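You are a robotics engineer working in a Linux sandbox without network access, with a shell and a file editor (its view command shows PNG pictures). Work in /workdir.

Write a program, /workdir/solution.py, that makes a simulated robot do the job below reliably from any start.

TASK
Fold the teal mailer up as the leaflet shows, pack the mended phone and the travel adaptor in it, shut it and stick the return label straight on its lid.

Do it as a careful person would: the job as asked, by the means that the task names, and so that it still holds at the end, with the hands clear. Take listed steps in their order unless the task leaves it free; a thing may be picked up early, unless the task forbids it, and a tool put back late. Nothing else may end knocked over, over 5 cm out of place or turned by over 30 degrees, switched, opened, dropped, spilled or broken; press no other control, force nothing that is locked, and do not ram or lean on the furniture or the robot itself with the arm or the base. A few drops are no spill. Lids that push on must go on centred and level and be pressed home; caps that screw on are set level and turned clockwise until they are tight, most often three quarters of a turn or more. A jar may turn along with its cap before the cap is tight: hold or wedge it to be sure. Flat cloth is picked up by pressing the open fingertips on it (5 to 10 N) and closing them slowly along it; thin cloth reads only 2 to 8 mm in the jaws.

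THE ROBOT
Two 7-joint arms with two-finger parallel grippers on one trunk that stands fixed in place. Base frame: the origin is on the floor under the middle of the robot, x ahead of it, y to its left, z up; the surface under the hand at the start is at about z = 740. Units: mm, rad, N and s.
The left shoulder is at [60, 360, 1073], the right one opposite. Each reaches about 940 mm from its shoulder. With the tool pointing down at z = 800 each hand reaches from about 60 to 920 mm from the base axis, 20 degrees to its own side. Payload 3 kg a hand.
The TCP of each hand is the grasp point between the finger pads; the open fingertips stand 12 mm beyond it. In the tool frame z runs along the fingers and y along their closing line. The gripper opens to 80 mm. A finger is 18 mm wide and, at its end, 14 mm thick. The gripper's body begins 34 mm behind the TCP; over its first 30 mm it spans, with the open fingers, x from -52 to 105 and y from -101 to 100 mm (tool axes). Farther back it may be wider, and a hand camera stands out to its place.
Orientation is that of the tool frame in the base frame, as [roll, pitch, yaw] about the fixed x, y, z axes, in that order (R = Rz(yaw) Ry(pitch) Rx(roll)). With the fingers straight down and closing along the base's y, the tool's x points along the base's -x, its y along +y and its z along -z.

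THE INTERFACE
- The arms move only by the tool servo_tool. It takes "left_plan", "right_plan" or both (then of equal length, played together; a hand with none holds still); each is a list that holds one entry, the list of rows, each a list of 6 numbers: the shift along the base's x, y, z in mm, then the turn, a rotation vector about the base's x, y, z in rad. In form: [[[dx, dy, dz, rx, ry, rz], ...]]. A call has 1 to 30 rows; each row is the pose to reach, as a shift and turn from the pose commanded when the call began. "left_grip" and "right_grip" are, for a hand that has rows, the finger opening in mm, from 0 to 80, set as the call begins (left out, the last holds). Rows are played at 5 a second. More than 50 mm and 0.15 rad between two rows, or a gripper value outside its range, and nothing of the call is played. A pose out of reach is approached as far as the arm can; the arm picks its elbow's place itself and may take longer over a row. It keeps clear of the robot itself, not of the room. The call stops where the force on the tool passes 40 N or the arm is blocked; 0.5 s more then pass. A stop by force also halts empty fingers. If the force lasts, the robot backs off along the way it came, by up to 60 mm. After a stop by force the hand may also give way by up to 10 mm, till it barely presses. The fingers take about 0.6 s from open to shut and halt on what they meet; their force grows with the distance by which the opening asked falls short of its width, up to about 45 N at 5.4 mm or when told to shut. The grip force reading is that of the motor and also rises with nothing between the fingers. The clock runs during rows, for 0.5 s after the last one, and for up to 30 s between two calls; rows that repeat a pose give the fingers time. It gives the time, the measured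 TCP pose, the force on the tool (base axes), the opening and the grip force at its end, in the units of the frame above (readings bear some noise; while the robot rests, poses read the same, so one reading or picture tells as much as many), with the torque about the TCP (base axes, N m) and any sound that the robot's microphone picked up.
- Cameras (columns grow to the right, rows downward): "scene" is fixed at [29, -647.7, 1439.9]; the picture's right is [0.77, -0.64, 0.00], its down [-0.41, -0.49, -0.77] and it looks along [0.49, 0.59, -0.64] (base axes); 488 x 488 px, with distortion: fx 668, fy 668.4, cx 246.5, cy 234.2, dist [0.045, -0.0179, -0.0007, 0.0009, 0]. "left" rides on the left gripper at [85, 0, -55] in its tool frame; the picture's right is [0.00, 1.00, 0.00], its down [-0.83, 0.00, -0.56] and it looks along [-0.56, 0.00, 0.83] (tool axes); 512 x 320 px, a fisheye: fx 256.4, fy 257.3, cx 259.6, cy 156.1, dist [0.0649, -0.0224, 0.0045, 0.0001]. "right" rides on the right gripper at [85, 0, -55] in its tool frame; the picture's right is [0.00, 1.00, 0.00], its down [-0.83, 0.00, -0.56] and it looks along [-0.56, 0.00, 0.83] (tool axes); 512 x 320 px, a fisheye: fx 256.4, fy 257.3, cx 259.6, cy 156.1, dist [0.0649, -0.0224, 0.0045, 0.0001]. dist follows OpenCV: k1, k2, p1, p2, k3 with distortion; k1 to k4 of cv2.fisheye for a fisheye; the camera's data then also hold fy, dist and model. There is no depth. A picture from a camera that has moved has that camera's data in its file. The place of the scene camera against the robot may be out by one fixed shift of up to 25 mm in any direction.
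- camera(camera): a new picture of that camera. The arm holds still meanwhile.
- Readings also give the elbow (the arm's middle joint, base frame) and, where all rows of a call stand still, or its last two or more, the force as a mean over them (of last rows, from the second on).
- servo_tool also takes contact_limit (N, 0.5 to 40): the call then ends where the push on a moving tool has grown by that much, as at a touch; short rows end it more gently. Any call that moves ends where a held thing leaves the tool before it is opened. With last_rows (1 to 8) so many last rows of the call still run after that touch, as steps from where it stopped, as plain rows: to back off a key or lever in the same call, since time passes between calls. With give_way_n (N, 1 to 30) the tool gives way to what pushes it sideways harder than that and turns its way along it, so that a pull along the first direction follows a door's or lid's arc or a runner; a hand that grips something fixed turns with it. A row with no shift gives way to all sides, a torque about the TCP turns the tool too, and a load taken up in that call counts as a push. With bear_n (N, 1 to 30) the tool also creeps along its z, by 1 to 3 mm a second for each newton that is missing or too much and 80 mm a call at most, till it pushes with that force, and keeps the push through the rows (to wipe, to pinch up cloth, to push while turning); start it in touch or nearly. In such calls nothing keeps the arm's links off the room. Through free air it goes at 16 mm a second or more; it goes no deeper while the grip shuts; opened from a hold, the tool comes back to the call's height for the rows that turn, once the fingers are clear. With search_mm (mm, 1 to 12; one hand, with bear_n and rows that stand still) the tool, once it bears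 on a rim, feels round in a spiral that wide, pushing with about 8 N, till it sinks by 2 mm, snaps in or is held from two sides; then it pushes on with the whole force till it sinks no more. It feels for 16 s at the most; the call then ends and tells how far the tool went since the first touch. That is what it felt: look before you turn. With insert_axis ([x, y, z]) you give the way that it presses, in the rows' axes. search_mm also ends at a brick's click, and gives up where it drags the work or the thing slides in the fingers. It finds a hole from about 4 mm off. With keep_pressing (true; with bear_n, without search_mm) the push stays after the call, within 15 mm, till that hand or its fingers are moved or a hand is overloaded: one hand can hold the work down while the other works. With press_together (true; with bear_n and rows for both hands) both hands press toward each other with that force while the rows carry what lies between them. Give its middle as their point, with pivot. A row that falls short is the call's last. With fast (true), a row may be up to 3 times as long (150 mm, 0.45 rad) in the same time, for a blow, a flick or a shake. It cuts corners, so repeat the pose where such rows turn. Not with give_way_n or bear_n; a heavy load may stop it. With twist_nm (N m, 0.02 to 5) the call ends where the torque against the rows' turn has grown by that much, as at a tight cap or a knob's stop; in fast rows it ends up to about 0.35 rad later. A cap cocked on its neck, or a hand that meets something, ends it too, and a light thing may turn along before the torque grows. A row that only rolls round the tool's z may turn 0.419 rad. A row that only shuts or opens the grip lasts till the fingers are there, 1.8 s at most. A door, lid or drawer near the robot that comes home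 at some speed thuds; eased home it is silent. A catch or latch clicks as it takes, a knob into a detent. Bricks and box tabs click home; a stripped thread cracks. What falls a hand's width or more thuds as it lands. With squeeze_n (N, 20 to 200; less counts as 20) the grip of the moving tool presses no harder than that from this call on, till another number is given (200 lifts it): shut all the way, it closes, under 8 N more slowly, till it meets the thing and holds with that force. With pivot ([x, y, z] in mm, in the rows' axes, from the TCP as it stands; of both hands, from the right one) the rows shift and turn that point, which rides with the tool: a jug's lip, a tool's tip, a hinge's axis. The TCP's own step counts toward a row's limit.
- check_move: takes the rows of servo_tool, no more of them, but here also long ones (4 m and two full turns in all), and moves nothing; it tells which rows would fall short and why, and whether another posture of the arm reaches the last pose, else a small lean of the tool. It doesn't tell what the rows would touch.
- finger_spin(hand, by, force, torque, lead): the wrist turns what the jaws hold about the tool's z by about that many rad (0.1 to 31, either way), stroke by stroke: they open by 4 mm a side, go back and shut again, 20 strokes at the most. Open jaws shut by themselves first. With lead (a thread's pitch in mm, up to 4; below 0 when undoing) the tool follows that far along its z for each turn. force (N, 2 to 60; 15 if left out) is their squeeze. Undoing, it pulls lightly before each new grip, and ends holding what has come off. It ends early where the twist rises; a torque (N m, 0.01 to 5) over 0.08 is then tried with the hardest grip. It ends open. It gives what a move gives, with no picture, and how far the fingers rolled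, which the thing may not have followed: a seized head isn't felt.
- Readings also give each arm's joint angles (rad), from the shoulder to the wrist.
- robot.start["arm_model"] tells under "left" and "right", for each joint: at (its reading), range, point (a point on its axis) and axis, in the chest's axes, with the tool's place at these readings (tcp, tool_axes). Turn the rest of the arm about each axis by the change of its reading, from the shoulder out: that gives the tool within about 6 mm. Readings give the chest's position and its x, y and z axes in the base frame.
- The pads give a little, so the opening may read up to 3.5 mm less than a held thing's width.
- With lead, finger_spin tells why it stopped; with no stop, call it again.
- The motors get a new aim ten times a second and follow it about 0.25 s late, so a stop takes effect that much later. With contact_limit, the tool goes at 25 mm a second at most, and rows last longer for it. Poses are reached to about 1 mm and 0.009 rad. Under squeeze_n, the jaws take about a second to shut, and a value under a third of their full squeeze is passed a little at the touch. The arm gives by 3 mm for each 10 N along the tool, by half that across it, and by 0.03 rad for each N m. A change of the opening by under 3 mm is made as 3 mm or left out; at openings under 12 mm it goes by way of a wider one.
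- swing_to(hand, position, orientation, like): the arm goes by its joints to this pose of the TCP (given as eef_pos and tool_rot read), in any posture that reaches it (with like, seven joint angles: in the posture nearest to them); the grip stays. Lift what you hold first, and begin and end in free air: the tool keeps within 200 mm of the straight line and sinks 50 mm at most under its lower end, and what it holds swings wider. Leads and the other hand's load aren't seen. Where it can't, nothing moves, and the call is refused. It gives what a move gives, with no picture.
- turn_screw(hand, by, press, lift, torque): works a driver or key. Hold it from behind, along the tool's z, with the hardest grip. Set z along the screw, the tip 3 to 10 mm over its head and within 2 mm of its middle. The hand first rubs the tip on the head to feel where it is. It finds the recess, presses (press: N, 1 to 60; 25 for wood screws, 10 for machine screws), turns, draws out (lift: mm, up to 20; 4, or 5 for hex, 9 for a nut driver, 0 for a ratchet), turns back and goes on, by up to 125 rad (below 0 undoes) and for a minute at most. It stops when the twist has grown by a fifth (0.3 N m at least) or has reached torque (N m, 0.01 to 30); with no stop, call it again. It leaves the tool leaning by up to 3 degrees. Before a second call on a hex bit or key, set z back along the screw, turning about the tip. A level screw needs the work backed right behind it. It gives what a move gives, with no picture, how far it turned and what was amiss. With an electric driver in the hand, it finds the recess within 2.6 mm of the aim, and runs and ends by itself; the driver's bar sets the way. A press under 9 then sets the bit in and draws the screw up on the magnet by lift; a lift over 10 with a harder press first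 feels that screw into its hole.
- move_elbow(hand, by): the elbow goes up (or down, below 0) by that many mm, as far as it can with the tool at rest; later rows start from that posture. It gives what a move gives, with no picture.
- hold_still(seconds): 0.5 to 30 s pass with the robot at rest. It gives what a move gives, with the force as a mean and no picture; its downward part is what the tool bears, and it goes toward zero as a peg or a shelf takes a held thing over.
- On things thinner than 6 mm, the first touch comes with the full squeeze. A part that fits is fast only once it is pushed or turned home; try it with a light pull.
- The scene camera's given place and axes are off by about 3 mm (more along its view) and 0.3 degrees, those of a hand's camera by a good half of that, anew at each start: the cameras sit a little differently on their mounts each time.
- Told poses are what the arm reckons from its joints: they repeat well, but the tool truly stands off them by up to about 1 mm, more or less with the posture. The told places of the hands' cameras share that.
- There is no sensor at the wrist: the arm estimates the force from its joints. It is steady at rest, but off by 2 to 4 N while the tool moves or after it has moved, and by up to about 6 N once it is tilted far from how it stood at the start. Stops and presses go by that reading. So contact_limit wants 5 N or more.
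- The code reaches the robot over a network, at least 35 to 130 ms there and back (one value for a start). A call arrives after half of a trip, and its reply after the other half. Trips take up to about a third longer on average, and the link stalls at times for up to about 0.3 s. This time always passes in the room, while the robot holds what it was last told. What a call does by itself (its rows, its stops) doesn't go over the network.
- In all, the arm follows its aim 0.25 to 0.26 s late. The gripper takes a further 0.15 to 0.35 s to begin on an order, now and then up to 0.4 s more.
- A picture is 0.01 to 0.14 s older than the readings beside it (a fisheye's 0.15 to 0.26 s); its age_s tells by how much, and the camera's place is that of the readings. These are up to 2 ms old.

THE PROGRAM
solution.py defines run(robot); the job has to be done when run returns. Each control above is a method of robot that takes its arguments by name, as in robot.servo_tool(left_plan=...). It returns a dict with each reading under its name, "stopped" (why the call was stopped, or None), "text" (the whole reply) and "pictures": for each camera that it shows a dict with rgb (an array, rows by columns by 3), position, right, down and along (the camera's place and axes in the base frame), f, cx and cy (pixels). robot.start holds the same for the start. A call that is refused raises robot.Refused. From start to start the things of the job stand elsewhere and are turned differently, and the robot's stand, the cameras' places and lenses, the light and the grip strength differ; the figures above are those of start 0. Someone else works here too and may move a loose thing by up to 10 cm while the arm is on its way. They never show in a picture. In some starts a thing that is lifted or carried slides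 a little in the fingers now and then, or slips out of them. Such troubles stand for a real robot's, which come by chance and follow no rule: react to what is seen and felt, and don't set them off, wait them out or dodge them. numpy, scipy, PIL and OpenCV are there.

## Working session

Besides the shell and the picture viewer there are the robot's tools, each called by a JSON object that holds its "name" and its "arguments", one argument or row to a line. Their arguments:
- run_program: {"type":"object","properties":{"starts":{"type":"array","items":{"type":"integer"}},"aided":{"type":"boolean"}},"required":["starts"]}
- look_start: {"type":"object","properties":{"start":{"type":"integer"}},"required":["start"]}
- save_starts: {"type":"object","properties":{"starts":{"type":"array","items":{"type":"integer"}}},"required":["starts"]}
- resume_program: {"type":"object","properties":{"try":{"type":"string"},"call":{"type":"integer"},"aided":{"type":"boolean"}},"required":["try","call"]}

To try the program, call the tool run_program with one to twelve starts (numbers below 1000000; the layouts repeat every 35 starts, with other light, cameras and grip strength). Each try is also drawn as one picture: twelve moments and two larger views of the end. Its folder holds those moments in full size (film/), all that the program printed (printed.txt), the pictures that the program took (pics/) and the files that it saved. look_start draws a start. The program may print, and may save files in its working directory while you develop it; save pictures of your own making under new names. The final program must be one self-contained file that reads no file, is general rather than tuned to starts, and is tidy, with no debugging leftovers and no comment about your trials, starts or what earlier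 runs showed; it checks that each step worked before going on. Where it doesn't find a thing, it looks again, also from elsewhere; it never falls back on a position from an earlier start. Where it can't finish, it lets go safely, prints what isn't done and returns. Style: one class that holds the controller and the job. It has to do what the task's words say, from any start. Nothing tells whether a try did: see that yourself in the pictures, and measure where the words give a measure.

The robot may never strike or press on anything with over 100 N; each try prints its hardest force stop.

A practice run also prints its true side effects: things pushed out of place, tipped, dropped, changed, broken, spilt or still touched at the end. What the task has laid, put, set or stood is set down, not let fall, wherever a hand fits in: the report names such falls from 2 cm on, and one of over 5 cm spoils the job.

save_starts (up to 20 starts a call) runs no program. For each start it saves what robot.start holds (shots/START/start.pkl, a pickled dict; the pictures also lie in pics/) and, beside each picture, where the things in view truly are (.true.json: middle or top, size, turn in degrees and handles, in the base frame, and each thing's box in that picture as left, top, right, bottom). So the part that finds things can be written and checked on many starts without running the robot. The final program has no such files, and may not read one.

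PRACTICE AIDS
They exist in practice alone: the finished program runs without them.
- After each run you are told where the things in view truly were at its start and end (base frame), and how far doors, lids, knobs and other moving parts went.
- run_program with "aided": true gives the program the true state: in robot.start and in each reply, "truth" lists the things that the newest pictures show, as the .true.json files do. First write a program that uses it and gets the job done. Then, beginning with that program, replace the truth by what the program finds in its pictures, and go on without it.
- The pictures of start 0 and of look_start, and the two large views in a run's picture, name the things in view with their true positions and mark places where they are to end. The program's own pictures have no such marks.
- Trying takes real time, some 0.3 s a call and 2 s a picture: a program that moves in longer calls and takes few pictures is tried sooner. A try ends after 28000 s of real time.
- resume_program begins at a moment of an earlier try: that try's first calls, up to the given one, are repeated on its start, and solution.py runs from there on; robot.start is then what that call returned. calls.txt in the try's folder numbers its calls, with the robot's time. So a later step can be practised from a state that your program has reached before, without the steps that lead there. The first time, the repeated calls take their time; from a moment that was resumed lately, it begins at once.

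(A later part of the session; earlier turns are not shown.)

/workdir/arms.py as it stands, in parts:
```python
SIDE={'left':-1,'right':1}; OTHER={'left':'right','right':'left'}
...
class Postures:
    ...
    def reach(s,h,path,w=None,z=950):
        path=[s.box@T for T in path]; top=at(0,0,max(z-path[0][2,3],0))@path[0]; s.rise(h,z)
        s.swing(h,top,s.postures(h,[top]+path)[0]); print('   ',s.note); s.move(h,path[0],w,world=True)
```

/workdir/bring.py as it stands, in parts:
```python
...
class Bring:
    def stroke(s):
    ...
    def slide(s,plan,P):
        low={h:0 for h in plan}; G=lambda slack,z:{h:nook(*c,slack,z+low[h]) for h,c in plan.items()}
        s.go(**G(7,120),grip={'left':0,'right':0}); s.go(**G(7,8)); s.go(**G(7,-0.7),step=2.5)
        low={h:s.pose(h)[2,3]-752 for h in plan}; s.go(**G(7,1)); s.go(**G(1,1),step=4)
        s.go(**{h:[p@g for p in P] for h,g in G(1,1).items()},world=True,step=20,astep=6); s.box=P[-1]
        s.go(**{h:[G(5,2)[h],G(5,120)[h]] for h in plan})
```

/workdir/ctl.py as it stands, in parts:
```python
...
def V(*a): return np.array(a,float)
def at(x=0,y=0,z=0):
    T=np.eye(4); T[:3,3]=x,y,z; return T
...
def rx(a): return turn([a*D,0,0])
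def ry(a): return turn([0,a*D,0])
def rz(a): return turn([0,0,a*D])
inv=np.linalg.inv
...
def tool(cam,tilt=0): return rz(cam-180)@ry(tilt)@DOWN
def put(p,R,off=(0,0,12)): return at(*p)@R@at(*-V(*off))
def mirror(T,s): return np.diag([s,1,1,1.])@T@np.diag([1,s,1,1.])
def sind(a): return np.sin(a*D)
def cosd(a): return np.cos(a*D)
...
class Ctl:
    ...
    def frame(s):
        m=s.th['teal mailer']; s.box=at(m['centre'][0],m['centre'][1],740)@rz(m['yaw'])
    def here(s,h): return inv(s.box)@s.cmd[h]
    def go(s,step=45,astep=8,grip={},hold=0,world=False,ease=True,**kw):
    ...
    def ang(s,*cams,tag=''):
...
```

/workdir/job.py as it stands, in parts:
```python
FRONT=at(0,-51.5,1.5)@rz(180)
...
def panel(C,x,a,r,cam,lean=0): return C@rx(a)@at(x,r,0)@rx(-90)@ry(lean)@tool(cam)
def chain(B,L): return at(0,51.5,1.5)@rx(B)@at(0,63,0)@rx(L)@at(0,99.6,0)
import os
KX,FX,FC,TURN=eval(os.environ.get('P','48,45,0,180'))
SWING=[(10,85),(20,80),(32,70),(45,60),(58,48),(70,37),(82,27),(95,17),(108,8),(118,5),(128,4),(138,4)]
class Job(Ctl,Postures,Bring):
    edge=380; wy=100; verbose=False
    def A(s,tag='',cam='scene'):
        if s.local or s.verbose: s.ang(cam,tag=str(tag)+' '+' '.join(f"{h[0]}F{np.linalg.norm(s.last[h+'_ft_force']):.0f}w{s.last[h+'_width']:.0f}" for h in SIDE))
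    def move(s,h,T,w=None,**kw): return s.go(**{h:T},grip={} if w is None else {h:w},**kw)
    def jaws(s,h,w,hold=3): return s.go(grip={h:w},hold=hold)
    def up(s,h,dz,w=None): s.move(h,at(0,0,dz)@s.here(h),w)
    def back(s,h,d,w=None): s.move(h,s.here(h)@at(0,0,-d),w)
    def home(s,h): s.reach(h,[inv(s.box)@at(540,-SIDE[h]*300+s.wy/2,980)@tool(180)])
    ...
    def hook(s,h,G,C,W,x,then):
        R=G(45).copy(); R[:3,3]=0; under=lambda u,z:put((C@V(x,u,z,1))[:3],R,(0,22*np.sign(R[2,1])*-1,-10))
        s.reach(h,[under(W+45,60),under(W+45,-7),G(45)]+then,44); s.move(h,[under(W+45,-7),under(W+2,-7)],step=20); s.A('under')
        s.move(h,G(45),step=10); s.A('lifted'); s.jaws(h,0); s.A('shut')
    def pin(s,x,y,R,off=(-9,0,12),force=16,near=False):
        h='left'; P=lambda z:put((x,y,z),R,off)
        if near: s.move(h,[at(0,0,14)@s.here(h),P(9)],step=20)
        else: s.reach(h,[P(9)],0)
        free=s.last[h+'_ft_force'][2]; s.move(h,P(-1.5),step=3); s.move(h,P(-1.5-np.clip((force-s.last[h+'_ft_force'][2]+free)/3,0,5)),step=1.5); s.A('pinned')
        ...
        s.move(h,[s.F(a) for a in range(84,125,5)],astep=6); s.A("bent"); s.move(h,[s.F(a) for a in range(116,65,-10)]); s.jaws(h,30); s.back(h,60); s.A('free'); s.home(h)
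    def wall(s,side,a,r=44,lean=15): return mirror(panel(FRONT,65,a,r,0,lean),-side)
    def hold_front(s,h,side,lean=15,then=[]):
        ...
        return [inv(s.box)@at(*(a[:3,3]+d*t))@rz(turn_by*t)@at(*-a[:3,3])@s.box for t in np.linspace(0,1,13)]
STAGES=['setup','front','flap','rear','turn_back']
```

```bash
cd /workdir && python3 - <<'E'
s=open('job.py').read()
a=s.index("    def pin("); b=s.index("    def wall(")
s=s[:a]+'''    def pin(s,h,x,y,R,off=(-9,0,12),force=16,near=False):
        P=lambda z:put((x,y,z),R,off)
        if near: s.move(h,[at(0,0,14)@s.here(h),P(9)],step=30)
        else: s.reach(h,[P(9)],0)
        free=s.last[h+'_ft_force'][2]; s.move(h,P(-1.5),step=3); s.move(h,P(-1.5-np.clip((force-s.last[h+'_ft_force'][2]+free)/3,0,5)),step=1.5); s.A('pinned')
    def F(s,a,b=0,dz=0): return at(0,51.5,1.5+dz)@rx(-b)@at(0,-51.5,-1.5)@panel(FRONT,FX,a,52.5,0)
    def place(s,x): return inv(s.box)@at(x,s.wy,740)@rz(-90)
    def front(s):
        h='left'; s.pin('right',70,10,tool(180,35)); P=s.place(max(s.edge-30,430))
        s.hook(h,s.F,FRONT,62.5,FX,[P@s.F(88)]+[P@s.F(a,b) for b,a in SWING]); s.up('right',140)
        s.move(h,[s.F(a) for a in range(48,81,5)],astep=6); s.A('up')
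        s.move(h,P@s.F(80),step=25); s.box=s.box@P; s.A('carried')
    def rear(s):
        h='left'; s.pin('right',40,185,tool(180,38),force=20)
        for b,a,y in SWING2:
            s.move(h,[at(0,y,0)@s.F(a,b,-2)],step=12,astep=6); s.A((b,a))
            if b==108: s.back('right',40); s.move('right',at(150,0,60)@s.here('right')); s.home('right'); s.A('alone')
        s.box=s.box@at(0,y-4,0)
        for b,a in((125,6),(110,14),(90,26),(72,36)): s.move(h,s.F(a,b,0 if b>72 else 1),step=20); s.A((b,a))
        P=s.place(max(s.edge+100,520)); s.move(h,[P@s.F(55,36,2),P@s.F(75,10,2),P@s.F(92)],step=20); s.box=s.box@P; s.A('down')
'''+s[b:]
s=s.replace("'front','flap','rear','turn_back'","'front','rear'")
a=s.index("import os"); b=s.index("class Job")
s=s[:a]+"FX=35\nSWING2=[(10,78,2),(20,74,2),(32,66,3),(45,56,3),(58,46,4),(70,36,4),(82,26,4),(95,15,4),(108,5,4),(118,1,12),(128,0,20),(138,0,28)]; SWING=[w[:2] for w in SWING2]\n"+s[b:]
open('job.py','w').write(s)
E
python3 off.py 1 2 180,10,.8,80 2>&1 | cut -c1-200
```

```text
== front
    right margin 0.40 out 330 [-0.33, 0.26, 1.08, 2.36, 0.76, 0.34, 1.57]
[5] pinned lF0w80 rF16w-0 | base [-0.  -0.   1.5] yaw -90.0 tilt 0 | >fina~base:8 >finb~base:8 rF:16 | l:j4 0.34 r:j6 0.47 gap 183PC
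    left margin 0.00 out 297 [0.25, -0.6, 0.55, 3.03, -1.34, 0.24, 0.49]
[9] under lF0w44 rF16w-0 | base [-0.  -0.   1.5] yaw -90.0 tilt 0 | >fina~base:8 >finb~base:8 rF:16 | l:j4 0.07 r:j6 0.47 gap 66PC body 15
[11] lifted lF5w44 rF18w-0 F=21 rbe=2 rO=2 | base [-0.1  0.4  4.6] yaw -90.2 tilt 2 | <finb~F:4 >fina~base:9 >finb~base:10 rF:19 | l:j4 0.30 r:j6 0.47 gap 65PC
[13] shut lF1w2 rF16w-0 F=44 rbe=2 rO=2 | base [-0.   1.3  1.5] yaw -90.6 tilt 0 | >fina~base:12 >finb~base:10 >palm~rfe:2 rF:18 | l:j4 0.30 r:j6 0.47 gap 66PC
[16] up lF5w2 rF0w-0 F=76 rbe=2 rO=2 | base [-0.1  1.2  2.1] yaw -90.6 tilt 1 | >fina~base:4 >finb~base:1 >palm~rfe:2 | l:j4 0.30 r:j6 0.52 gap 59WC
[18] carried lF5w2 rF0w-0 B=3 F=77 rbe=2 rO=2 | base [-1.   2.9  2.2] yaw -90.0 tilt 1 |  | l:j4 0.36 r:j7 0.55 gap 60WC
== rear
    right margin 0.40 out 299 [-0.02, 0.57, 0.67, 1.88, 0.49, 0.5, 1.68]
[24] pinned lF5w2 rF21w-0 F=77 rbe=2 rO=2 | base [-1.   2.2  2.5] yaw -90.0 tilt 1 | >fina~L:10 >finb~L:11 rF:21 | l:j4 0.36 r:j7 0.43 gap 68WP
[26] (10, 78) lF4w2 rF21w-0 B=9 F=77 rbe=2 rO=2 | base [-1.   3.  10.3] yaw -90.0 tilt 10 | >fina~L:10 >finb~L:11 rF:21 | l:j4 0.34 r:j7 0.59 gap 102PP
[28] (20, 74) lF5w2 rF21w-0 B=16 F=75 L=2 rbe=2 rO=2 | base [-1.   4.9 19.8] yaw -90.0 tilt 18 | >fina~L:10 >finb~L:11 rF:21 | l:j4 0.35 r:j7 0.59 gap 99PP
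[30] (32, 66) lF8w2 rF21w-0 B=27 F=69 L=3 rbe=2 rO=2 | base [-1.3  9.4 30.3] yaw -90.1 tilt 30 | >fina~L:10 >finb~L:11 lF:8 rF:21 | l:j4 0.41 r:j7 0.59 gap 93PC
[32] (45, 56) lF9w2 rF21w-0 B=40 F=59 L=3 rbe=2 rO=2 | base [-1.4 16.5 39.6] yaw -90.2 tilt 43 | >fina~L:10 >finb~L:11 lF:10 lH:9 rF:21 | l:j4 0.46 r:j7 0.59 gap 81PC
[34] (58, 46) lF11w2 rF21w-0 B=53 F=49 L=3 rbe=2 rO=2 | base [-1.5 25.8 47.4] yaw -90.2 tilt 56 | >fina~L:10 >finb~L:11 lF:12 lH:10 rF:21 | l:j4 0.55 r:j7 0.59 gap 68PC
[36] (70, 36) lF11w2 rF21w-0 B=66 F=40 L=3 rbe=2 rO=2 | base [-1.5 35.5 52.2] yaw -90.2 tilt 68 | >fina~L:10 >finb~L:11 lF:13 lH:10 rF:21 | l:j4 0.66 r:j7 0.59 gap 58PC
[38] (82, 26) lF11w2 rF21w-0 B=78 F=30 L=2 rbe=2 rO=2 | base [-1.5 46.  54.8] yaw -90.3 tilt 80 | >fina~L:10 >finb~L:11 lF:13 lH:9 rF:21 | l:j4 0.76 r:j7 0.59 gap 48PC
[40] (95, 15) lF11w2 rF21w-0 B=91 F=19 L=2 rbe=2 rO=2 | base [-1.5 57.6 55.2] yaw -90.3 tilt 93 | >fina~L:10 >finb~L:11 lF:13 lH:8 rF:21 | l:j4 0.85 r:j7 0.59 gap 39PC
[42] (108, 5) lF12w2 rF21w-0 B=104 F=10 L=2 rbe=2 rO=2 | base [-1.5 69.1 53.1] yaw -90.3 tilt 106 | >fina~L:10 >finb~L:11 lF:13 rF:21 | l:j4 0.97 r:j7 0.59 gap 32PC
    right margin 0.40 out 330 [-0.56, -0.06, 0.79, 2.37, 0.06, 0.81, 0.18]
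[48] alone lF11w2 rF0w-0 B=87 F=27 lbe=2 lO=-5 L=4 rbe=2 rfe=-5 | base [-1.2 88.7 53.1] yaw -90.5 tilt 87 | >fina~L:7 >finb~L:8 >palm~F:6 >palm~rO:3 >palm~rfe:15 lF:28 lH:14 rF:16 rH:12 | l:j4 1.06 r:
[50] (118, 1) lF23w3 rF0w-0 B=99 F=25 lbe=2 lO=-5 L=4 rbe=2 rfe=-5 | base [ -1.1 100.4  52.5] yaw -90.4 tilt 99 | <fina~F:9 lF:23 | l:j2 0.93 r:j4 0.66 gap 232BP
[52] (128, 0) lF27w4 rF0w-0 B=114 F=20 lbe=2 lO=-5 L=4 rbe=2 rfe=-5 | base [ -1.  113.6  48.8] yaw -90.3 tilt 114 | <fina~F:26 lF:28 | l:j2 0.75 r:j4 0.66 gap 232BP
[54] (138, 0) lF20w3 rF0w-0 B=129 F=13 lbe=2 lO=-5 L=4 rbe=2 rfe=-5 | base [ -1.  125.6  41.5] yaw -90.2 tilt 130 | <fina~F:21 lF:27 | l:j2 0.52 r:j4 0.66 gap 241BP
[56] (125, 6) lF11w2 rF0w-0 B=116 F=16 lbe=2 lO=-5 L=4 rbe=2 rfe=-5 | base [-1.  90.6 48.2] yaw -90.2 tilt 116 | <fina~F:5 lF:20 | l:j2 0.61 r:j4 0.66 gap 240BP
[58] (110, 14) lF5w2 rF0w-0 B=99 F=23 lbe=2 lO=-5 L=4 rbe=2 rfe=-5 | base [-1.  78.6 54.5] yaw -90.1 tilt 102 | lF:11 | l:j2 0.79 r:j4 0.66 gap 234BP
[60] (90, 26) lF0w2 rF0w-0 B=78 F=33 lbe=2 lO=-5 L=4 rbe=2 rfe=-5 | base [-0.9 61.3 58.7] yaw -90.0 tilt 82 |  | l:j2 0.94 r:j4 0.66 gap 233BP
[62] (72, 36) lF0w2 rF0w-0 B=70 F=33 lbe=2 lO=-5 L=4 rbe=2 rfe=-5 | base [-1.  35.3 56.4] yaw -90.0 tilt 74 |  | l:j4 0.82 r:j4 0.66 gap 228WP
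[64] HALT force left 45 B=69 F=31 lbe=2 lO=-4 L=3 rbe=2 rfe=-5 | base [-1.1 40.8 51.4] yaw -89.8 tilt 70 | <fina~F:8 lF:45 lH:13 | l:j4 0.72 r:j4 0.66 gap 227WP
```

```bash
cd /workdir && cat > job.py <<'E'
FRONT=at(0,-51.5,1.5)@rz(180)
def panel(C,x,a,r,cam,lean=0): return C@rx(a)@at(x,r,0)@rx(-90)@ry(lean)@tool(cam)
def tipped(b): return at(0,51.5,1.5)@rx(-b)@at(0,-51.5,-1.5)
SWING=[(10,84,2),(20,78,2),(32,68,3),(45,57,3),(58,46,4),(70,36,4),(82,26,4),(95,15,4),(108,5,4)]
PRESS=[(118,1,14),(128,0,24),(136,0,32),(144,0,40)]
class Job(Ctl,Postures,Bring):
    edge=380; wy=100; verbose=False
    def A(s,tag='',cam='scene'):
        if s.local or s.verbose: s.ang(cam,tag=str(tag)+' '+' '.join(f"{h[0]}F{np.linalg.norm(s.last[h+'_ft_force']):.0f}w{s.last[h+'_width']:.0f}" for h in SIDE))
    def move(s,h,T,w=None,**kw): return s.go(**{h:T},grip={} if w is None else {h:w},**kw)
    def jaws(s,h,w,hold=3): return s.go(grip={h:w},hold=hold)
    def up(s,h,dz,w=None): s.move(h,at(0,0,dz)@s.here(h),w)
    def back(s,h,d,w=None): s.move(h,s.here(h)@at(0,0,-d),w)
    def home(s,h): s.reach(h,[inv(s.box)@at(540,-SIDE[h]*300+s.wy/2,980)@tool(180)])
    def sense(s,cam='scene'): s.ang(cam,tag='sense'); s.frame()
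    def setup(s):
        s.edge,s.wy=397,68; s.frame(); P=lambda n:at(*s.th[n]['centre'][:2],740)@rz(s.th[n]['yaw'])
        s.things={'feeder':(P('return label')@at(0,39,0),V(60,72),True),'phone':(P('mended phone'),V(29,60),False),'adaptor':(P('travel adaptor'),V(21,23),False)}
        for k in range(4):
            if np.abs(s.box-at(s.edge+79,s.wy,740)@rz(-90)).max()>0.05: s.slide(*s.stroke()); s.A('slid')
        s.home('right')
    def pin(s,h,x,y,R,off=(-9,0,12),force=16,near=False):
        P=lambda z:put((x,y,z),R,off)
        if near: s.move(h,[at(0,0,14)@s.here(h),P(9)],step=30)
        else: s.reach(h,[P(9)],0)
        free=s.last[h+'_ft_force'][2]; s.move(h,P(-1.5),step=3); s.move(h,P(-1.5-np.clip((force-s.last[h+'_ft_force'][2]+free)/3,0,5)),step=1.5); s.A('pinned')
    def front(s):
        h='right'; s.pin('left',-70,10,tool(0,30)); G=lambda a:panel(FRONT,-50,a,52.5,180); R=G(45).copy(); R[:3,3]=0
        under=lambda u,z:put((FRONT@V(-50,62.5+u,z,1))[:3],R,(0,22,-10))
        s.reach(h,[under(45,60),under(45,-7),G(45),G(115)],44); s.move(h,[under(45,-7),under(2,-7)],step=20)
        s.move(h,G(45),step=10); s.jaws(h,0); s.A('shut'); s.home('left')
        s.move(h,[G(a) for a in range(49,125,5)],astep=6); s.A("bent"); s.move(h,[G(a) for a in range(120,79,-10)])
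        d=at(0,50,0); s.move(h,d@G(80)); s.box=s.box@d
        s.move(h,[G(73),G(66)]); s.jaws(h,30); s.back(h,60); s.A('free'); s.home(h)
    def wall(s,side,a,x=40,lean=0): return mirror(panel(FRONT,x,a,46,0,lean),-side)
    def hold_front(s,h,G,then=[]):
        out=at(0,-14,0)
        s.reach(h,[at(0,0,50)@out@G,G]+then,66); s.move(h,[at(0,0,-4)@out@G],step=20); s.A('round')
        s.move(h,[at(0,0,-2)@out@G,at(0,0,-1)@G],0,step=5,hold=2); s.A('held')
    def drop_front(s,h):
        G=s.here(h); s.jaws(h,22,1); s.move(h,[at(0,-26,0)@G],step=8); s.jaws(h,50,1); s.move(h,at(0,-26,50)@G); s.sense()
    def place(s,x): return inv(s.box)@at(x,s.wy,740)@rz(-90)
    def rear(s):
        h='left'; G=lambda b,a,y=0,z=-2:at(0,y,z)@tipped(b)@s.wall(-1,a); P=s.place(max(s.edge-30,430))
        s.hold_front(h,s.wall(-1,88),[P@G(*w) for w in SWING+PRESS]); s.move(h,P@G(0,84,0,0),step=25); s.box=s.box@P; s.A('carried')
        s.pin('right',40,195,tool(180,38),force=20)
        for k in range(0,9,3): s.move(h,[G(*w) for w in SWING[k:k+3]],step=12,astep=6); s.A(SWING[k+2])
        T=s.here('right'); s.move('right',[at(0,0,12)@T,at(60,30,20)@T,at(140,30,100)@T]); s.home('right'); s.A('alone')
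        for w in PRESS: s.move(h,G(*w),step=12,astep=6); s.A(w)
        s.box=s.box@at(0,36,0); s.move(h,[G(130,4),G(115,12),G(100,20),G(85,29,0,2),G(72,36,0,5)],step=20); s.A('eased')
        P=s.place(max(s.edge+100,520)); s.move(h,[P@G(b,90-0.75*b,0,5) for b in range(72,-1,-12)]+[P@G(0,92,0,-1)],step=25); s.box=s.box@P; s.A('down')
STAGES=['setup','front','rear']
E
python3 off.py 1 2 180,10,.8,80 2>&1 | cut -c1-200|tail -22
```

```text
    left margin 0.40 out 330 [-0.21, -0.08, 0.23, 2.41, 0.02, 0.8, 0.0]
[16] bent lF0w-0 rF7w2 F=122 lbe=3 lfe=-4 lW=2 lO=3 | base [0.5 0.9 1.9] yaw -89.4 tilt 0 | <fina~base:4 | l:j4 0.44 r:j2 0.45 gap 65CP
[22] free lF0w-0 rF0w30 F=65 lbe=3 lfe=-4 lW=2 lO=3 | base [1.3 0.3 1.8] yaw -90.0 tilt 0 |  | l:j4 0.62 r:j2 0.52 gap 150PL
    right margin 0.40 out 330 [-1.38, 0.57, 1.66, 2.33, -0.7, 1.0, 0.73]
== rear
    left margin -0.23 out 191 [-1.19, 0.84, 1.73, 2.51, -1.02, 1.08, -0.33]
[29] round lF0w66 rF0w30 F=64 lbe=3 lfe=-4 lW=2 lO=3 | base [1.3 0.3 1.7] yaw -90.0 tilt 0 |  | l:j4 0.52 r:j4 0.71 gap 152BW
[31] held lF9w2 rF0w30 B=2 F=87 lbe=3 lfe=-4 lW=2 lO=2 | base [ 0.2 -0.5  1.5] yaw -90.0 tilt 0 | <finb~F:25 lF:13 | l:j4 0.58 r:j4 0.71 gap 246WP
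[33] carried lF4w2 rF0w30 F=83 lbe=3 lfe=-4 lW=2 lO=2 | base [0.2 1.7 1.5] yaw -90.0 tilt 0 | lF:23 lH:8 | l:j4 0.39 r:j4 0.71 gap 253WP
    right margin 0.40 out 292 [0.03, 0.57, 0.61, 1.84, 0.52, 0.53, 1.66]
[38] pinned lF3w2 rF21w-0 F=83 lbe=3 lfe=-4 lW=2 lO=2 | base [0.2 1.4 1.5] yaw -90.0 tilt 0 | >fina~L:9 >finb~L:11 rF:21 | l:j4 0.39 r:j7 0.45 gap 100PP
[40] (32, 68, 3) lF12w2 rF21w-0 B=20 F=75 lbe=3 lfe=-4 lW=2 lO=2 L=6 | base [-0.7  8.4 31.5] yaw -90.3 tilt 27 | >fina~L:10 >finb~L:12 lF:12 lH:12 rF:21 | l:j4 0.42 r:j7 0.62 gap 98PP
[42] (70, 36, 4) lF14w2 rF21w-0 B=64 F=42 lbe=2 lfe=-4 lW=2 lO=2 L=3 | base [-1.  34.5 51.7] yaw -90.5 tilt 67 | >fina~L:9 >finb~L:12 lF:17 lH:15 rF:21 | l:j4 0.55 r:j7 0.62 gap 63PC
[44] (108, 5, 4) lF13w3 rF21w-0 B=103 F=14 lfe=-4 lW=2 lO=2 | base [-0.7 67.8 52.3] yaw -90.6 tilt 104 | <fina~F:19 >fina~L:9 >finb~L:12 lF:15 lH:12 rF:21 | l:j2 0.71 r:j7 0.62 gap 28PC
    right margin 0.40 out 330 [-0.33, -0.05, 0.55, 2.37, 0.03, 0.81, 0.2]
[49] alone lF12w2 rF0w-0 B=101 F=15 lfe=-4 lW=2 | base [-0.2 75.2 52.3] yaw -90.0 tilt 101 | <fina~F:14 >fina~L:7 >finb~L:8 lF:15 rF:16 | l:j2 0.71 r:j7 0.62 gap 34PC
[51] (118, 1, 14) lF16w3 rF0w-0 B=111 F=12 lfe=-3 lW=2 L=2 | base [-0.2 91.6 50. ] yaw -90.0 tilt 111 | <fina~F:15 lF:17 | l:j2 0.64 r:j4 0.66 gap 243WP
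[53] (128, 0, 24) lF13w3 rF0w-0 B=123 F=8 lfe=-3 lW=2 L=3 | base [ -0.3 107.7  45. ] yaw -90.0 tilt 124 | <fina~F:13 lF:16 | l:j2 0.53 r:j4 0.66 gap 256BP
[55] (136, 0, 32) lF12w3 rF0w-0 B=132 F=5 lfe=-3 lW=2 L=3 | base [ -0.4 119.5  41.6] yaw -90.1 tilt 135 | <fina~F:10 lF:13 | l:j2 0.41 r:j4 0.66 gap 259BP
[57] (144, 0, 40) lF13w3 rF0w-0 B=138 lfe=-3 lW=2 L=10 | base [ -0.4 130.3  39.9] yaw -90.1 tilt 147 | <fina~F:13 lF:14 | l:j2 0.29 MISS 9 r:j4 0.66 gap 268BP
[59] eased lF1w2 rF0w-0 B=72 F=33 lfe=-3 lW=2 L=4 | base [-0.6 33.7 56.5] yaw -90.1 tilt 75 | <fina~F:8 lF:12 | l:j2 0.47 r:j4 0.66 gap 233WP
[61] down lF6w2 rF0w-0 B=68 F=89 lfe=-3 lW=2 L=4 | base [-0.2  0.6  3. ] yaw -90.0 tilt 2 | lF:15 | l:j4 0.62 r:j4 0.66 gap 230WP
```

```bash
cd /workdir && python3 - <<'E'
s=open('job.py').read()
s=s.replace("PRESS=[(118,1,14),(128,0,24),(136,0,32),(144,0,40)]","PRESS=[(118,1,14),(128,0,22),(136,0,27),(143,0,31)]").replace("s.box@at(0,36,0)","s.box@at(0,27,0)")
s=s.replace("x=40,lean=0","x=45,lean=12").replace("s.pin('right',40,195,tool(180,38),force=20)","s.pin('right',45,195,tool(0,-20),(9,0,12),20)")
s=s.replace("[P@G(*w) for w in SWING+PRESS]","[P@G(*w) for w in SWING+PRESS[:2]]")
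open('job.py','w').write(s)
E
python3 off.py 2 2 180,10,.8,80 2>&1 | cut -c1-200|tail -22; python3 - <<'E'
import pickle,glob
for f in sorted(glob.glob('/workdir/runs/042_start33/*.pkl')):
    d=pickle.load(open(f,'rb')); print(f,d['n'] if isinstance(d,dict) else '')
E
```

```text
== rear
    left margin 0.35 out 330 [-1.39, 0.66, 1.77, 2.62, -0.76, 0.7, -0.58]
[29] round lF0w66 rF0w30 F=64 lbe=3 lfe=-4 lW=2 lO=3 | base [1.3 0.3 1.7] yaw -90.0 tilt 0 |  | l:j4 0.41 r:j4 0.71 gap 152BW
[31] held lF8w2 rF0w30 B=2 F=87 lbe=3 lfe=-4 lW=2 lO=3 | base [ 0.2 -0.4  1.5] yaw -90.0 tilt 0 | <finb~F:21 lF:16 | l:j4 0.51 r:j4 0.71 gap 292WP
[33] carried lF4w2 rF0w30 F=83 lbe=3 lfe=-4 lW=2 lO=3 | base [0.1 1.6 1.5] yaw -90.0 tilt 0 | lF:25 lH:9 | l:j4 0.40 r:j4 0.71 gap 298WP
    right margin 0.40 out 319 [-0.21, 0.78, 0.95, 1.72, -0.45, 0.76, -0.74]
[38] pinned lF3w2 rF20w-0 F=83 lbe=3 lfe=-4 lW=2 lO=2 | base [0.1 1.4 1.6] yaw -90.0 tilt 0 | >fina~L:11 >finb~L:9 rF:20 | l:j4 0.40 r:j2 0.63 gap 102PP
[40] (32, 68, 3) lF12w2 rF21w-0 B=20 F=75 lbe=3 lfe=-4 lW=2 lO=2 L=6 | base [-0.9  8.4 31.6] yaw -90.4 tilt 27 | >fina~L:12 >finb~L:10 lF:12 lH:12 rF:21 | l:j4 0.32 r:j2 0.63 gap 94PP
[42] (70, 36, 4) lF14w2 rF21w-0 B=64 F=43 lbe=2 lfe=-4 lW=2 lO=2 L=3 | base [-1.2 34.5 51.9] yaw -90.6 tilt 66 | <fina~F:1 >fina~L:12 >finb~L:9 lF:17 lH:15 rF:21 | l:j4 0.43 r:j2 0.63 gap 89PL
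[44] (108, 5, 4) lF13w3 rF21w-0 B=104 F=13 lfe=-4 lW=2 lO=2 | base [-0.9 68.  52.2] yaw -90.7 tilt 104 | <fina~F:16 >fina~L:12 >finb~L:9 lF:15 lH:12 rF:21 | l:j4 0.67 r:j2 0.63 gap 69PL
    right margin 0.40 out 330 [-0.64, -0.06, 0.86, 2.37, 0.07, 0.81, 0.18]
[49] alone lF12w2 rF0w-0 B=101 F=14 lfe=-4 lW=2 | base [-0.3 75.1 52.3] yaw -90.1 tilt 101 | <fina~F:12 >fina~L:19 >finb~L:16 lF:17 lH:11 rF:40 rH:21 | l:j2 0.90 r:j2 0.66 gap 86PL
[51] (118, 1, 14) lF16w3 rF0w-0 B=111 F=12 lfe=-3 lW=2 L=3 | base [-0.4 91.6 49.9] yaw -90.1 tilt 111 | <fina~F:12 lF:19 | l:j2 0.80 r:j4 0.66 gap 274LP
[53] (128, 0, 22) lF13w3 rF0w-0 B=123 F=8 lfe=-3 lW=2 L=3 | base [ -0.5 105.7  44.9] yaw -90.1 tilt 124 | <fina~F:11 lF:16 | l:j2 0.67 r:j4 0.66 gap 284PP
[55] (136, 0, 27) lF13w3 rF0w-0 B=132 F=5 lfe=-3 lW=2 L=3 | base [ -0.4 114.6  41.6] yaw -90.1 tilt 135 | <fina~F:8 lF:13 | l:j2 0.54 r:j4 0.66 gap 289PP
[57] (143, 0, 31) lF14w3 rF0w-0 B=137 F=3 lfe=-3 lW=2 L=7 | base [ -0.5 121.9  39. ] yaw -90.1 tilt 144 | <fina~F:11 lF:14 | l:j2 0.40 r:j4 0.66 gap 300PP
[59] eased lF1w2 rF0w-0 B=72 F=35 lfe=-3 lW=2 L=3 | base [-0.8 34.8 56.7] yaw -90.1 tilt 73 | <fina~F:6 lF:13 | l:j2 0.52 r:j4 0.66 gap 268LP
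[61] down lF6w2 rF0w-0 B=69 F=89 lfe=-3 lW=2 L=3 | base [-0.3  0.5  3. ] yaw -90.1 tilt 2 | lF:12 | l:j4 0.55 r:j4 0.66 gap 268LP
/workdir/runs/042_start33/flap.pkl 53
/workdir/runs/042_start33/front.pkl 11
/workdir/runs/042_start33/log.pkl 
/workdir/runs/042_start33/setup.pkl 0
/workdir/runs/042_start33/tent.pkl 74
/workdir/runs/042_start33/turn_lid_near.pkl 38
```

```bash
cd /workdir && python3 - <<'E'
s=open('job.py').read()
s=s.replace("T=s.here('right'); s.move('right',[at(0,0,12)@T,at(60,30,20)@T,at(140,30,100)@T])","s.up('right',20); T=s.here('right'); s.move('right',[at(60,30,10)@T,at(140,30,100)@T])")
open('job.py','w').write(s)
E
python3 off.py 2 2 2>&1 | cut -c1-200|grep -A1 alone; cp runs/042_start33/turn_lid_near.pkl runs/042_start33/rear.pkl; python3 mk.py rear rear 42
```

```text
[50] alone lF12w2 rF0w-0 B=100 F=15 lfe=-3 lW=2 | base [-0.4 75.6 52.4] yaw -90.1 tilt 100 | <fina~F:12 >fina~L:11 >finb~L:9 lF:20 lH:8 rF:20 | l:j2 0.90 r:j2 0.64 gap 64PL
[52] (118, 1, 14) lF15w3 rF0w-0 B=111 F=12 lfe=-3 lW=2 L=3 | base [-0.4 91.8 50. ] yaw -90.1 tilt 111 | <fina~F:11 lF:17 | l:j2 0.80 r:j4 0.66 gap 274LP
resume 042_start33 call 38
```

{"name": "resume_program", "arguments": {
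  "try": "042_start33",
  "call": 38,
  "aided": true
}}

```text
start 33: the program ran to its end; ended at 101 s after 37 calls; force stops 0; side effects: ret box front is still touched; picture: runs/046_start33/film.png
truly, at the start (base frame, mm): teal mailer middle [545.0, 33.0, 741.0], turned -99.0 degrees; mended phone middle [655.0, 378.0, 748.0], turned 86.0 degrees; teal mailer inside top [549.0, 32.0, 743.0], turned -99.0 degrees; travel adaptor middle [496.0, 517.0, 751.0], turned 148.0 degrees; return label middle [546.0, -275.0, 815.0], turned -81.0 degrees; label feeder middle [596.0, -267.0, 777.0], turned -81.0 degrees; teal mailer right lid wing middle [692.0, -92.0, 741.0], turned to 0.0 degrees (shut 90.0, open 0.0); teal mailer right back ear middle [609.0, -86.0, 741.0], turned to 0.0 degrees (shut 90.0, open 0.0); teal mailer right wall top middle [521.0, -120.0, 741.0], turned to -0.0 degrees (shut 90.0, open 0.0); teal mailer right outer wall middle [526.0, -86.0, 741.0], turned to -0.0 degrees (shut 90.0, open 0.0); teal mailer right inner wall middle [516.0, -154.0, 741.0], turned to -0.0 degrees (shut 90.0, open 0.0); teal mailer lid middle [707.0, 7.0, 741.0], turned to -0.0 degrees (shut 90.0, open 0.0); teal mailer left inner wall middle [574.0, 219.0, 741.0], turned to -0.0 degrees (shut 90.0, open 0.0); teal mailer back wall middle [627.0, 20.0, 741.0], turned to -0.0 degrees (shut 90.0, open 0.0); teal mailer left wall top middle [569.0, 186.0, 741.0], turned to -0.0 degrees (shut 90.0, open 0.0); teal mailer tuck flap middle [784.0, -5.0, 741.0], turned to -0.0 degrees (shut 90.0, open 0.0)
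truly, at the end (base frame, mm): teal mailer middle [520.0, 65.0, 741.0], turned -90.0 degrees; mended phone middle [655.0, 378.0, 748.0], turned 86.0 degrees; teal mailer inside top [524.0, 65.0, 743.0], turned -90.0 degrees; travel adaptor middle [496.0, 517.0, 751.0], turned 148.0 degrees; return label middle [546.0, -275.0, 815.0], turned -81.0 degrees; teal mailer front wall middle [470.0, 65.0, 773.0], turned to 91.5 degrees (shut 90.0, open 0.0); teal mailer left front ear middle [470.0, 172.0, 772.0], turned to 1.1 degrees (shut 90.0, open 0.0); teal mailer left outer wall middle [520.0, 185.0, 742.0], turned to 0.1 degrees (shut 90.0, open 0.0); teal mailer back wall middle [585.0, 65.0, 770.0], turned to 64.6 degrees (shut 90.0, open 0.0); teal mailer left wall top middle [520.0, 220.0, 742.0], turned to 0.0 degrees (shut 90.0, open 0.0); teal mailer left back ear middle [584.0, 173.0, 769.0], turned to 0.0 degrees (shut 90.0, open 0.0); teal mailer right front ear middle [470.0, -43.0, 772.0], turned to 0.8 degrees (shut 90.0, open 0.0); teal mailer left inner wall middle [519.0, 254.0, 742.0], turned to -0.0 degrees (shut 90.0, open 0.0); teal mailer lid middle [620.0, 65.0, 844.0], turned to 0.3 degrees (shut 90.0, open 0.0); teal mailer left lid wing middle [619.0, 165.0, 844.0], turned to 1.2 degrees (shut 90.0, open 0.0); teal mailer right outer wall middle [521.0, -55.0, 742.0], turned to 0.2 degrees (shut 90.0, open 0.0)
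truly, parts that move: teal mailer right lid wing turns from 90 (shut) to 0 (open) degrees: 0 at the start, 0 to 0.1 on the way, 0.1 at the end; teal mailer right back ear turns from 90 (shut) to 0 (open) degrees: 0 at the start, 0 to 0.2 on the way, 0.2 at the end; teal mailer right wall top turns from 90 (shut) to 0 (open) degrees: -0 at the start, -0.1 to -0 on the way, -0.1 at the end; teal mailer right outer wall turns from 90 (shut) to 0 (open) degrees: -0 at the start, -0.6 to 0.4 on the way, 0.2 at the end; teal mailer right inner wall turns from 90 (shut) to 0 (open) degrees: -0 at the start, -0.1 to -0 on the way, -0.1 at the end; teal mailer lid turns from 90 (shut) to 0 (open) degrees: -0 at the start, -0 to 11.2 on the way, 0.3 at the end; teal mailer left inner wall turns from 90 (shut) to 0 (open) degrees: -0 at the start, -0 to -0 on the way, -0 at the end; teal mailer back wall turns from 90 (shut) to 0 (open) degrees: -0 at the start, -1.3 to 138.8 on the way, 64.6 at the end
== rear 38 56
    left margin 0.39 out 330 [-1.22, 0.57, 1.68, 2.53, -0.68, 0.66, -0.59]
[42] round lF2w66 rF1w30 F=63 | base [3. 1. 2.] yaw -90.0 tilt 0
[44] held lF8w3 rF0w30 F=88 | base [3. 0. 2.] yaw -90.0 tilt 0
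[46] carried lF6w3 rF1w30 F=83 | base [2. 2. 2.] yaw -90.0 tilt 0
    right margin 0.40 out 330 [-0.25, 0.7, 0.92, 1.8, -0.35, 0.72, -0.83]
[51] pinned lF6w3 rF20w0 F=84 | base [3. 1. 2.] yaw -90.0 tilt 1
[53] (32, 68, 3) lF10w3 rF15w0 B=11 F=80 L=11 | base [ 2.  8. 33.] yaw -90.0 tilt 22
[55] (70, 36, 4) lF8w3 rF16w0 B=67 F=41 | base [ 2. 36. 49.] yaw -90.0 tilt 67
[57] (108, 5, 4) lF10w3 rF15w0 B=106 F=9 | base [ 2. 70. 51.] yaw -90.0 tilt 106
    right margin 0.40 out 330 [-0.63, -0.07, 0.82, 2.38, 0.07, 0.81, 0.14]
[63] alone lF9w3 rF0w0 B=106 F=9 | base [ 4. 71. 51.] yaw -90.0 tilt 106
[65] (118, 1, 14) lF4w3 rF1w0 B=119 | base [ 3. 85. 47.] yaw -90.0 tilt 119
[67] (128, 0, 22) lF5w3 rF1w0 B=129 | base [  2. 101.  42.] yaw -90.0 tilt 129
[69] (136, 0, 27) lF6w3 rF0w0 B=136 L=2 | base [  2. 112.  38.] yaw -90.0 tilt 137
[71] (143, 0, 31) lF11w3 rF1w0 B=139 lbe=-2 lO=-2 L=8 | base [  2. 118.  39.] yaw -90.0 tilt 147
[73] eased lF2w3 rF1w0 B=79 F=29 | base [ 2. 29. 53.] yaw -90.0 tilt 79
[75] down lF9w3 rF2w0 B=65 F=92 | base [3. 0. 1.] yaw -90.0 tilt 0
```

```bash
cd /workdir && python3 - <<'E'
s=open('job.py').read()
s=s.replace("(136,0,27),(143,0,31)]","(139,0,29)]").replace("s.box@at(0,27,0)","s.box@at(0,25,0)")
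s=s.replace("STAGES=['setup','front','rear']",'''    side=1
    def tip(s,p,lean,cam=180,dx=0): return mirror(at(dx,0,0)@put(p[:3],ry(lean)@tool(cam)),s.side)
    def ears(s):
        h='right'; fe=lambda a,z=42:s.tip((84.9+36*cosd(a),-51.5+36*sind(a),z),40)
        be=lambda a,B=70:s.tip(at(0,51.5,1.5)@rx(B)@V(84.9+36*cosd(a),30,36*sind(a),1),55)
        s.reach(h,[fe(-50,90),fe(-50),fe(118),be(-60),be(105)],0); s.move(h,fe(-50),step=25)
        s.move(h,[fe(a) for a in range(-30,121,15)],step=12); s.A('front ear')
        s.move(h,[fe(80),fe(45),at(50,50,0)@fe(45),at(45,0,0)@be(-60),be(-60)],step=25); s.A('behind')
        s.move(h,[be(a) for a in range(-45,106,15)],step=12); s.A('back ear')
        s.move(h,[be(70),be(40),at(40,0,20)@be(40)],step=20); s.A('ears')
    def roll(s):
        h,o='right','left'; G=s.here(o); T=s.tip
        s.move(h,T((262,0,60),55)); s.move(o,at(-88,0,0)@ry(-7)@at(88,0,0)@G,step=10); s.A('tilted')
        s.move(h,[T((250,0,13),55),T((207,0,13),55)],step=15); s.A('under')
        s.go(**{h:T((203,0,42),55),o:G},step=8); s.A('level')
        s.move(h,[T((186,0,72),55),T((160,0,97),50,205),T((128,0,112),42,240),T((95,0,117),35,270)],step=15); s.A('upright')
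        s.move(h,[T((70,0,113),28,270),T((55,0,100),22,270),T((48,0,85),15,270)],step=12); s.A('over')
        s.move(h,[T((62,0,78),8,270),T((76,0,70),0,270)],56,step=7); s.A('open')
        s.move(h,[T((77,0,50),0,270)],step=7); s.A('down'); s.move(h,[T((79,0,26),0,270)],step=7); s.A('down')
    def pinch(s):
        h='right'; T=s.tip
        for w,x in((40,80),(28,82),(20,84),(14,85),(0,85)): s.move(h,T((x,0,26),0,270),w,hold=2); s.A(w)
STAGES=['setup','front','rear','ears','roll','pinch']''')
open('job.py','w').write(s)
E
python3 off.py 2 2 >/dev/null; python3 off.py 3 5 -80,25,1.0,0 2>&1 | sed 's/lbe=. //;s/lfe=-. //;s/lW=. //;s/lO=. //' | cut -c1-260
```

```text
== ears
    right margin 0.40 out 330 [-0.86, 0.23, 1.55, 2.51, 1.06, 0.36, 1.26]
[65] front ear lF14w2 rF12w-0 B=68 F=88 rfe=134 | base [-5.   0.9  3.3] yaw -89.6 tilt 2 | >fina~rfe:5 >finb~rfe:15 lF:18 lH:18 rF:17 rH:17 | l:j4 0.57 r:j6 0.44 gap 48LC
[67] behind lF5w2 rF2w-0 B=65 F=88 rbe=13 rfe=72 | base [-1.5  1.2  3.6] yaw -89.7 tilt 2 | >cam~rW:1 >fina~rfe:1 >finb~rbe:3 >finb~rfe:8 lF:11 lH:10 rF:9 rH:9 | l:j4 0.57 r:j6 0.63 gap 71LC
[69] back ear lF9w2 rF9w-0 B=72 F=88 rbe=103 rfe=72 | base [-4.8  1.6  3.7] yaw -88.3 tilt 2 | >cam~rW:1 >fina~rbe:8 >finb~rbe:4 >palm~rW:2 lF:10 lH:9 rF:11 rH:11 | l:j4 0.57 r:j2 0.69 gap 99PC
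[71] ears lF4w2 rF0w-0 B=70 F=88 rbe=55 rfe=72 | base [-2.2  1.7  3.7] yaw -89.2 tilt 2 | >fina~rbe:5 >finb~rbe:2 lF:8 | l:j4 0.57 r:j2 0.71 gap 114PC
== roll
[74] tilted lF4w2 rF0w-0 B=70 F=87 lT=2 rbe=55 rfe=72 | base [-4.   0.3 10.3] yaw -90.3 tilt 5 |  | l:j4 0.54 r:j4 0.66 gap 202LC
[76] under lF5w2 rF5w-0 B=70 F=85 lT=2 rbe=55 rfe=72 | base [-7.5  0.2  6.4] yaw -90.7 tilt 5 | >finb~rI:5 | l:j4 0.54 r:j4 0.67 gap 236PC
[78] level lF5w2 rF0w-0 B=70 F=88 lT=2 rbe=54 rfe=72 | base [-2.1  1.3  4.1] yaw -89.6 tilt 3 | >finb~rI:4 | l:j4 0.55 r:j4 0.72 gap 213LC
[80] upright lF4w2 rF0w-0 B=70 F=88 lT=2 rbe=54 rfe=72 | base [-1.9  1.3  4.3] yaw -89.6 tilt 3 |  | l:j4 0.57 r:j4 0.68 gap 83LP
[82] over lF4w2 rF0w-0 B=70 F=87 lT=2 rbe=54 rfe=72 | base [-1.9  1.3  4.3] yaw -89.7 tilt 3 |  | l:j4 0.57 r:j4 0.77 gap 3LP
[84] open lF4w2 rF0w56 B=70 F=87 lT=2 rbe=54 rfe=72 | base [-1.8  1.3  4.4] yaw -89.7 tilt 3 |  | l:j4 0.57 r:j4 0.95 gap 2LP
[86] down lF4w2 rF0w56 B=70 F=87 lT=2 rbe=54 rfe=72 | base [-1.8  1.3  4.5] yaw -89.7 tilt 3 |  | l:j4 0.57 r:j4 1.01 gap 4PP
[88] down lF4w2 rF0w56 B=70 F=87 lT=2 rbe=54 rfe=72 | base [-1.8  1.3  4.5] yaw -89.7 tilt 3 |  | l:j4 0.57 r:j4 1.02 gap 2PP
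== pinch
[90] 40 lF4w2 rF0w40 B=70 F=87 lT=2 rbe=54 rfe=72 | base [-1.8  1.3  4.6] yaw -89.8 tilt 3 |  | l:j4 0.57 r:j4 1.02 gap 4PP
[92] 28 lF4w2 rF1w28 B=70 F=87 lT=2 rbe=54 rfe=76 | base [-1.8  1.   4.7] yaw -90.0 tilt 3 | >padb~rfe:0 | l:j4 0.57 r:j4 1.02 gap 6PP
[94] 20 lF4w2 rF1w20 B=70 F=87 lT=2 rbe=54 rfe=78 | base [-1.8  0.9  4.7] yaw -90.0 tilt 4 | >padb~rfe:1 | l:j4 0.57 r:j4 1.01 gap 8PP
[96] 14 lF4w2 rF1w14 B=70 F=87 lT=2 rbe=54 rfe=81 | base [-1.8  0.8  4.8] yaw -90.1 tilt 4 | >padb~rfe:1 | l:j4 0.57 r:j4 1.01 gap 9PP
[98] 0 lF5w2 rF2w2 B=70 F=87 lT=2 rbe=54 rfe=89 | base [-1.4  0.6  4.8] yaw -90.0 tilt 4 | >pada~rfe:46 >padb~rfe:44 | l:j4 0.57 r:j4 1.01 gap 9PP
```

```bash
cd /workdir && python3 - <<'E'
s=open('job.py').read()
s=s.replace("x=45,lean=12","x=62,lean=15")
s=s.replace("(84.9+36*cosd(a),-51.5+36*sind(a),z)","(84.9+42*cosd(a),-51.5+42*sind(a),z)").replace("V(84.9+36*cosd(a),30,36*sind(a),1)","V(84.9+42*cosd(a),28,42*sind(a),1)")
s=s.replace("s.move(h,[fe(80),fe(45),at(50,50,0)@fe(45),at(45,0,0)@be(-60),be(-60)],step=25)","s.move(h,[fe(80),at(65,0,0)@fe(70),at(60,0,0)@be(-45),be(-45)],step=25)").replace("range(-45,106,15)","range(-30,106,15)")
s=s.replace("s.move(o,at(-88,0,0)@ry(-7)@at(88,0,0)@G,step=10)","s.move(o,at(0,10,45)@G,step=15)").replace("T((262,0,60),55)","T((250,-25,60),55)")
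s=s.replace("[T((250,0,13),55),T((207,0,13),55)]","[T((235,-25,12),55),T((203,-25,14),55)]").replace("s.go(**{h:T((203,0,42),55),o:G},step=8)","s.move(h,T((200,-10,45),55),step=15); s.go(**{h:T((198,0,48),55),o:G},step=12)")
open('job.py','w').write(s)
E
python3 off.py 2 2 | tail -7 | cut -c1-200; python3 off.py 3 5 -80,25,1.0,0 2>&1 | sed 's/lbe=. //;s/lfe=-. //;s/lW=. //;s/lO=. //' | cut -c1-260
```

```text
    right margin 0.40 out 330 [-0.64, -0.06, 0.86, 2.37, 0.07, 0.81, 0.18]
[50] alone lF12w2 rF0w-0 B=100 F=15 lfe=-3 lW=2 L=2 | base [-0.7 75.7 52.4] yaw -90.1 tilt 100 | <fina~F:12 >fina~L:12 >finb~L:8 lF:18 lH:8 rF:21 | l:j2 0.87 r:j2 0.64 gap 83PL
[52] (118, 1, 14) lF15w3 rF0w-0 B=111 F=12 lfe=-3 lW=2 L=3 | base [-0.7 91.8 50. ] yaw -90.1 tilt 111 | <fina~F:11 lF:17 | l:j2 0.78 r:j4 0.66 gap 296LP
[54] (128, 0, 22) lF13w3 rF0w-0 B=123 F=8 lfe=-3 lW=2 L=3 | base [ -0.8 106.   45. ] yaw -90.1 tilt 124 | <fina~F:9 lF:16 | l:j2 0.65 r:j4 0.66 gap 304PP
[56] (139, 0, 29) lF12w3 rF0w-0 B=135 F=5 lfe=-3 lW=2 L=3 | base [ -0.8 118.8  39.4] yaw -90.1 tilt 138 | <fina~F:7 lF:13 | l:j2 0.48 r:j4 0.66 gap 310PP
[58] eased lF1w2 rF0w-0 B=70 F=36 lfe=-3 lW=2 | base [-1.2 36.3 57.1] yaw -90.1 tilt 72 | <fina~F:2 lF:12 | l:j2 0.56 r:j4 0.66 gap 290LP
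[60] down lF6w2 rF0w-0 B=68 F=89 lfe=-3 lW=2 | base [-0.6  0.5  3. ] yaw -90.1 tilt 2 | lF:10 | l:j4 0.52 r:j4 0.66 gap 290LP
== ears
    right margin 0.40 out 316 [-0.94, 0.11, 1.62, 2.51, 1.2, 0.45, 1.17]
[65] front ear lF11w2 rF9w-0 B=68 F=88 rfe=134 | base [-4.5  1.1  3.3] yaw -89.6 tilt 2 | <finb~F:1 >fina~rfe:4 >finb~rfe:10 lF:13 lH:13 rF:12 rH:12 | l:j4 0.55 r:j6 0.47 gap 68LC
[67] behind lF5w2 rF1w-0 B=65 F=88 rbe=5 rfe=72 | base [-1.3  1.1  3.6] yaw -89.9 tilt 2 | >cam~rW:1 >fina~rfe:1 >finb~rbe:2 >finb~rfe:6 >palm~rW:1 lF:10 lH:8 | l:j4 0.55 r:j6 0.71 gap 92LC
[69] back ear lF9w2 rF9w-0 B=71 F=88 rbe=103 rfe=72 | base [-4.7  2.3  4.2] yaw -88.3 tilt 2 | <finb~F:1 >fina~rbe:6 >finb~rbe:4 >palm~rW:3 lF:9 lH:8 rF:10 rH:10 | l:j4 0.55 r:j2 0.76 gap 116LC
[71] ears lF4w2 rF0w-0 B=69 F=88 rbe=55 rfe=72 | base [-2.3  1.8  3.8] yaw -89.3 tilt 2 | <finb~F:1 >fina~rbe:4 >padb~rbe:1 >palm~rW:2 lF:8 | l:j4 0.55 r:j2 0.79 gap 133LC
== roll
[74] tilted lF2w2 rF0w-0 B=69 F=63 rbe=55 rfe=72 | base [-1.5  4.8 26.3] yaw -90.0 tilt 28 |  | l:j4 0.53 r:j4 0.62 gap 220LC
[76] under lF2w2 rF1w-0 B=69 F=63 rbe=55 rfe=72 rO=2 | base [-1.6  4.7 26.4] yaw -89.9 tilt 28 | >fina~rI:1 | l:j4 0.53 r:j4 0.63 gap 239TC
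[79] level lF6w2 rF1w-0 B=69 F=87 rbe=55 rfe=72 rI=6 rO=19 rT=8 | base [-1.7  2.7  5.6] yaw -89.2 tilt 3 | <finb~F:1 >fina~rI:1 | l:j4 0.53 r:j4 0.72 gap 230LC
[81] upright lF5w2 rF2w-0 B=60 F=87 rbe=61 rfe=83 rI=32 rO=46 rT=41 | base [-1.6  1.4  5.6] yaw -90.0 tilt 3 | <finb~F:10 >fina~rI:3 >finb~rI:3 >pada~rI:1 lF:11 | l:j4 0.55 r:j4 0.71 gap 106LP
[83] over lF5w2 rF0w-0 B=60 F=87 rbe=55 rfe=74 rI=16 rO=22 rT=21 | base [-1.7  1.3  4.7] yaw -90.1 tilt 4 | >finb~rI:3 | l:j4 0.55 r:j4 0.78 gap 21LP
[85] open lF4w2 rF0w56 B=60 F=87 rbe=55 rfe=74 rI=16 rO=22 rT=21 | base [-1.7  1.2  4.7] yaw -90.1 tilt 4 |  | l:j4 0.55 r:j4 0.96 gap 21LP
[87] down lF4w2 rF0w56 B=60 F=87 rbe=55 rfe=74 rI=16 rO=22 rT=21 | base [-1.7  1.2  4.8] yaw -90.0 tilt 4 |  | l:j4 0.55 r:j4 1.01 gap 24PP
[89] down lF4w2 rF0w56 B=60 F=87 rbe=55 rfe=73 rI=15 rO=20 rT=20 | base [-1.7  1.2  4.8] yaw -90.0 tilt 4 |  | l:j4 0.55 r:j4 1.02 gap 23PP
== pinch
[91] 40 lF4w2 rF0w40 B=60 F=87 rbe=55 rfe=73 rI=15 rO=20 rT=19 | base [-1.7  1.2  4.9] yaw -90.0 tilt 4 |  | l:j4 0.55 r:j4 1.02 gap 24PP
[93] 28 lF4w2 rF0w28 B=60 F=87 rbe=55 rfe=76 rI=14 rO=20 rT=19 | base [-1.7  0.9  4.9] yaw -90.2 tilt 4 | >padb~rfe:0 | l:j4 0.55 r:j4 1.02 gap 26PP
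[95] 20 lF4w2 rF1w20 B=60 F=87 rbe=55 rfe=78 rI=14 rO=19 rT=18 | base [-1.7  0.7  5. ] yaw -90.2 tilt 4 | >padb~rfe:1 | l:j4 0.55 r:j4 1.01 gap 28PP
[97] 14 lF4w2 rF1w14 B=60 F=87 rbe=55 rfe=81 rI=14 rO=19 rT=18 | base [-1.8  0.6  5.1] yaw -90.3 tilt 4 | >padb~rfe:1 | l:j4 0.55 r:j4 1.01 gap 29PP
[99] 0 lF5w2 rF2w2 B=60 F=87 rbe=55 rfe=88 rI=14 rO=19 rT=18 | base [-1.5  0.4  5.1] yaw -90.3 tilt 4 | >pada~rfe:46 >padb~rfe:45 | l:j4 0.55 r:j4 1.01 gap 29PP
```

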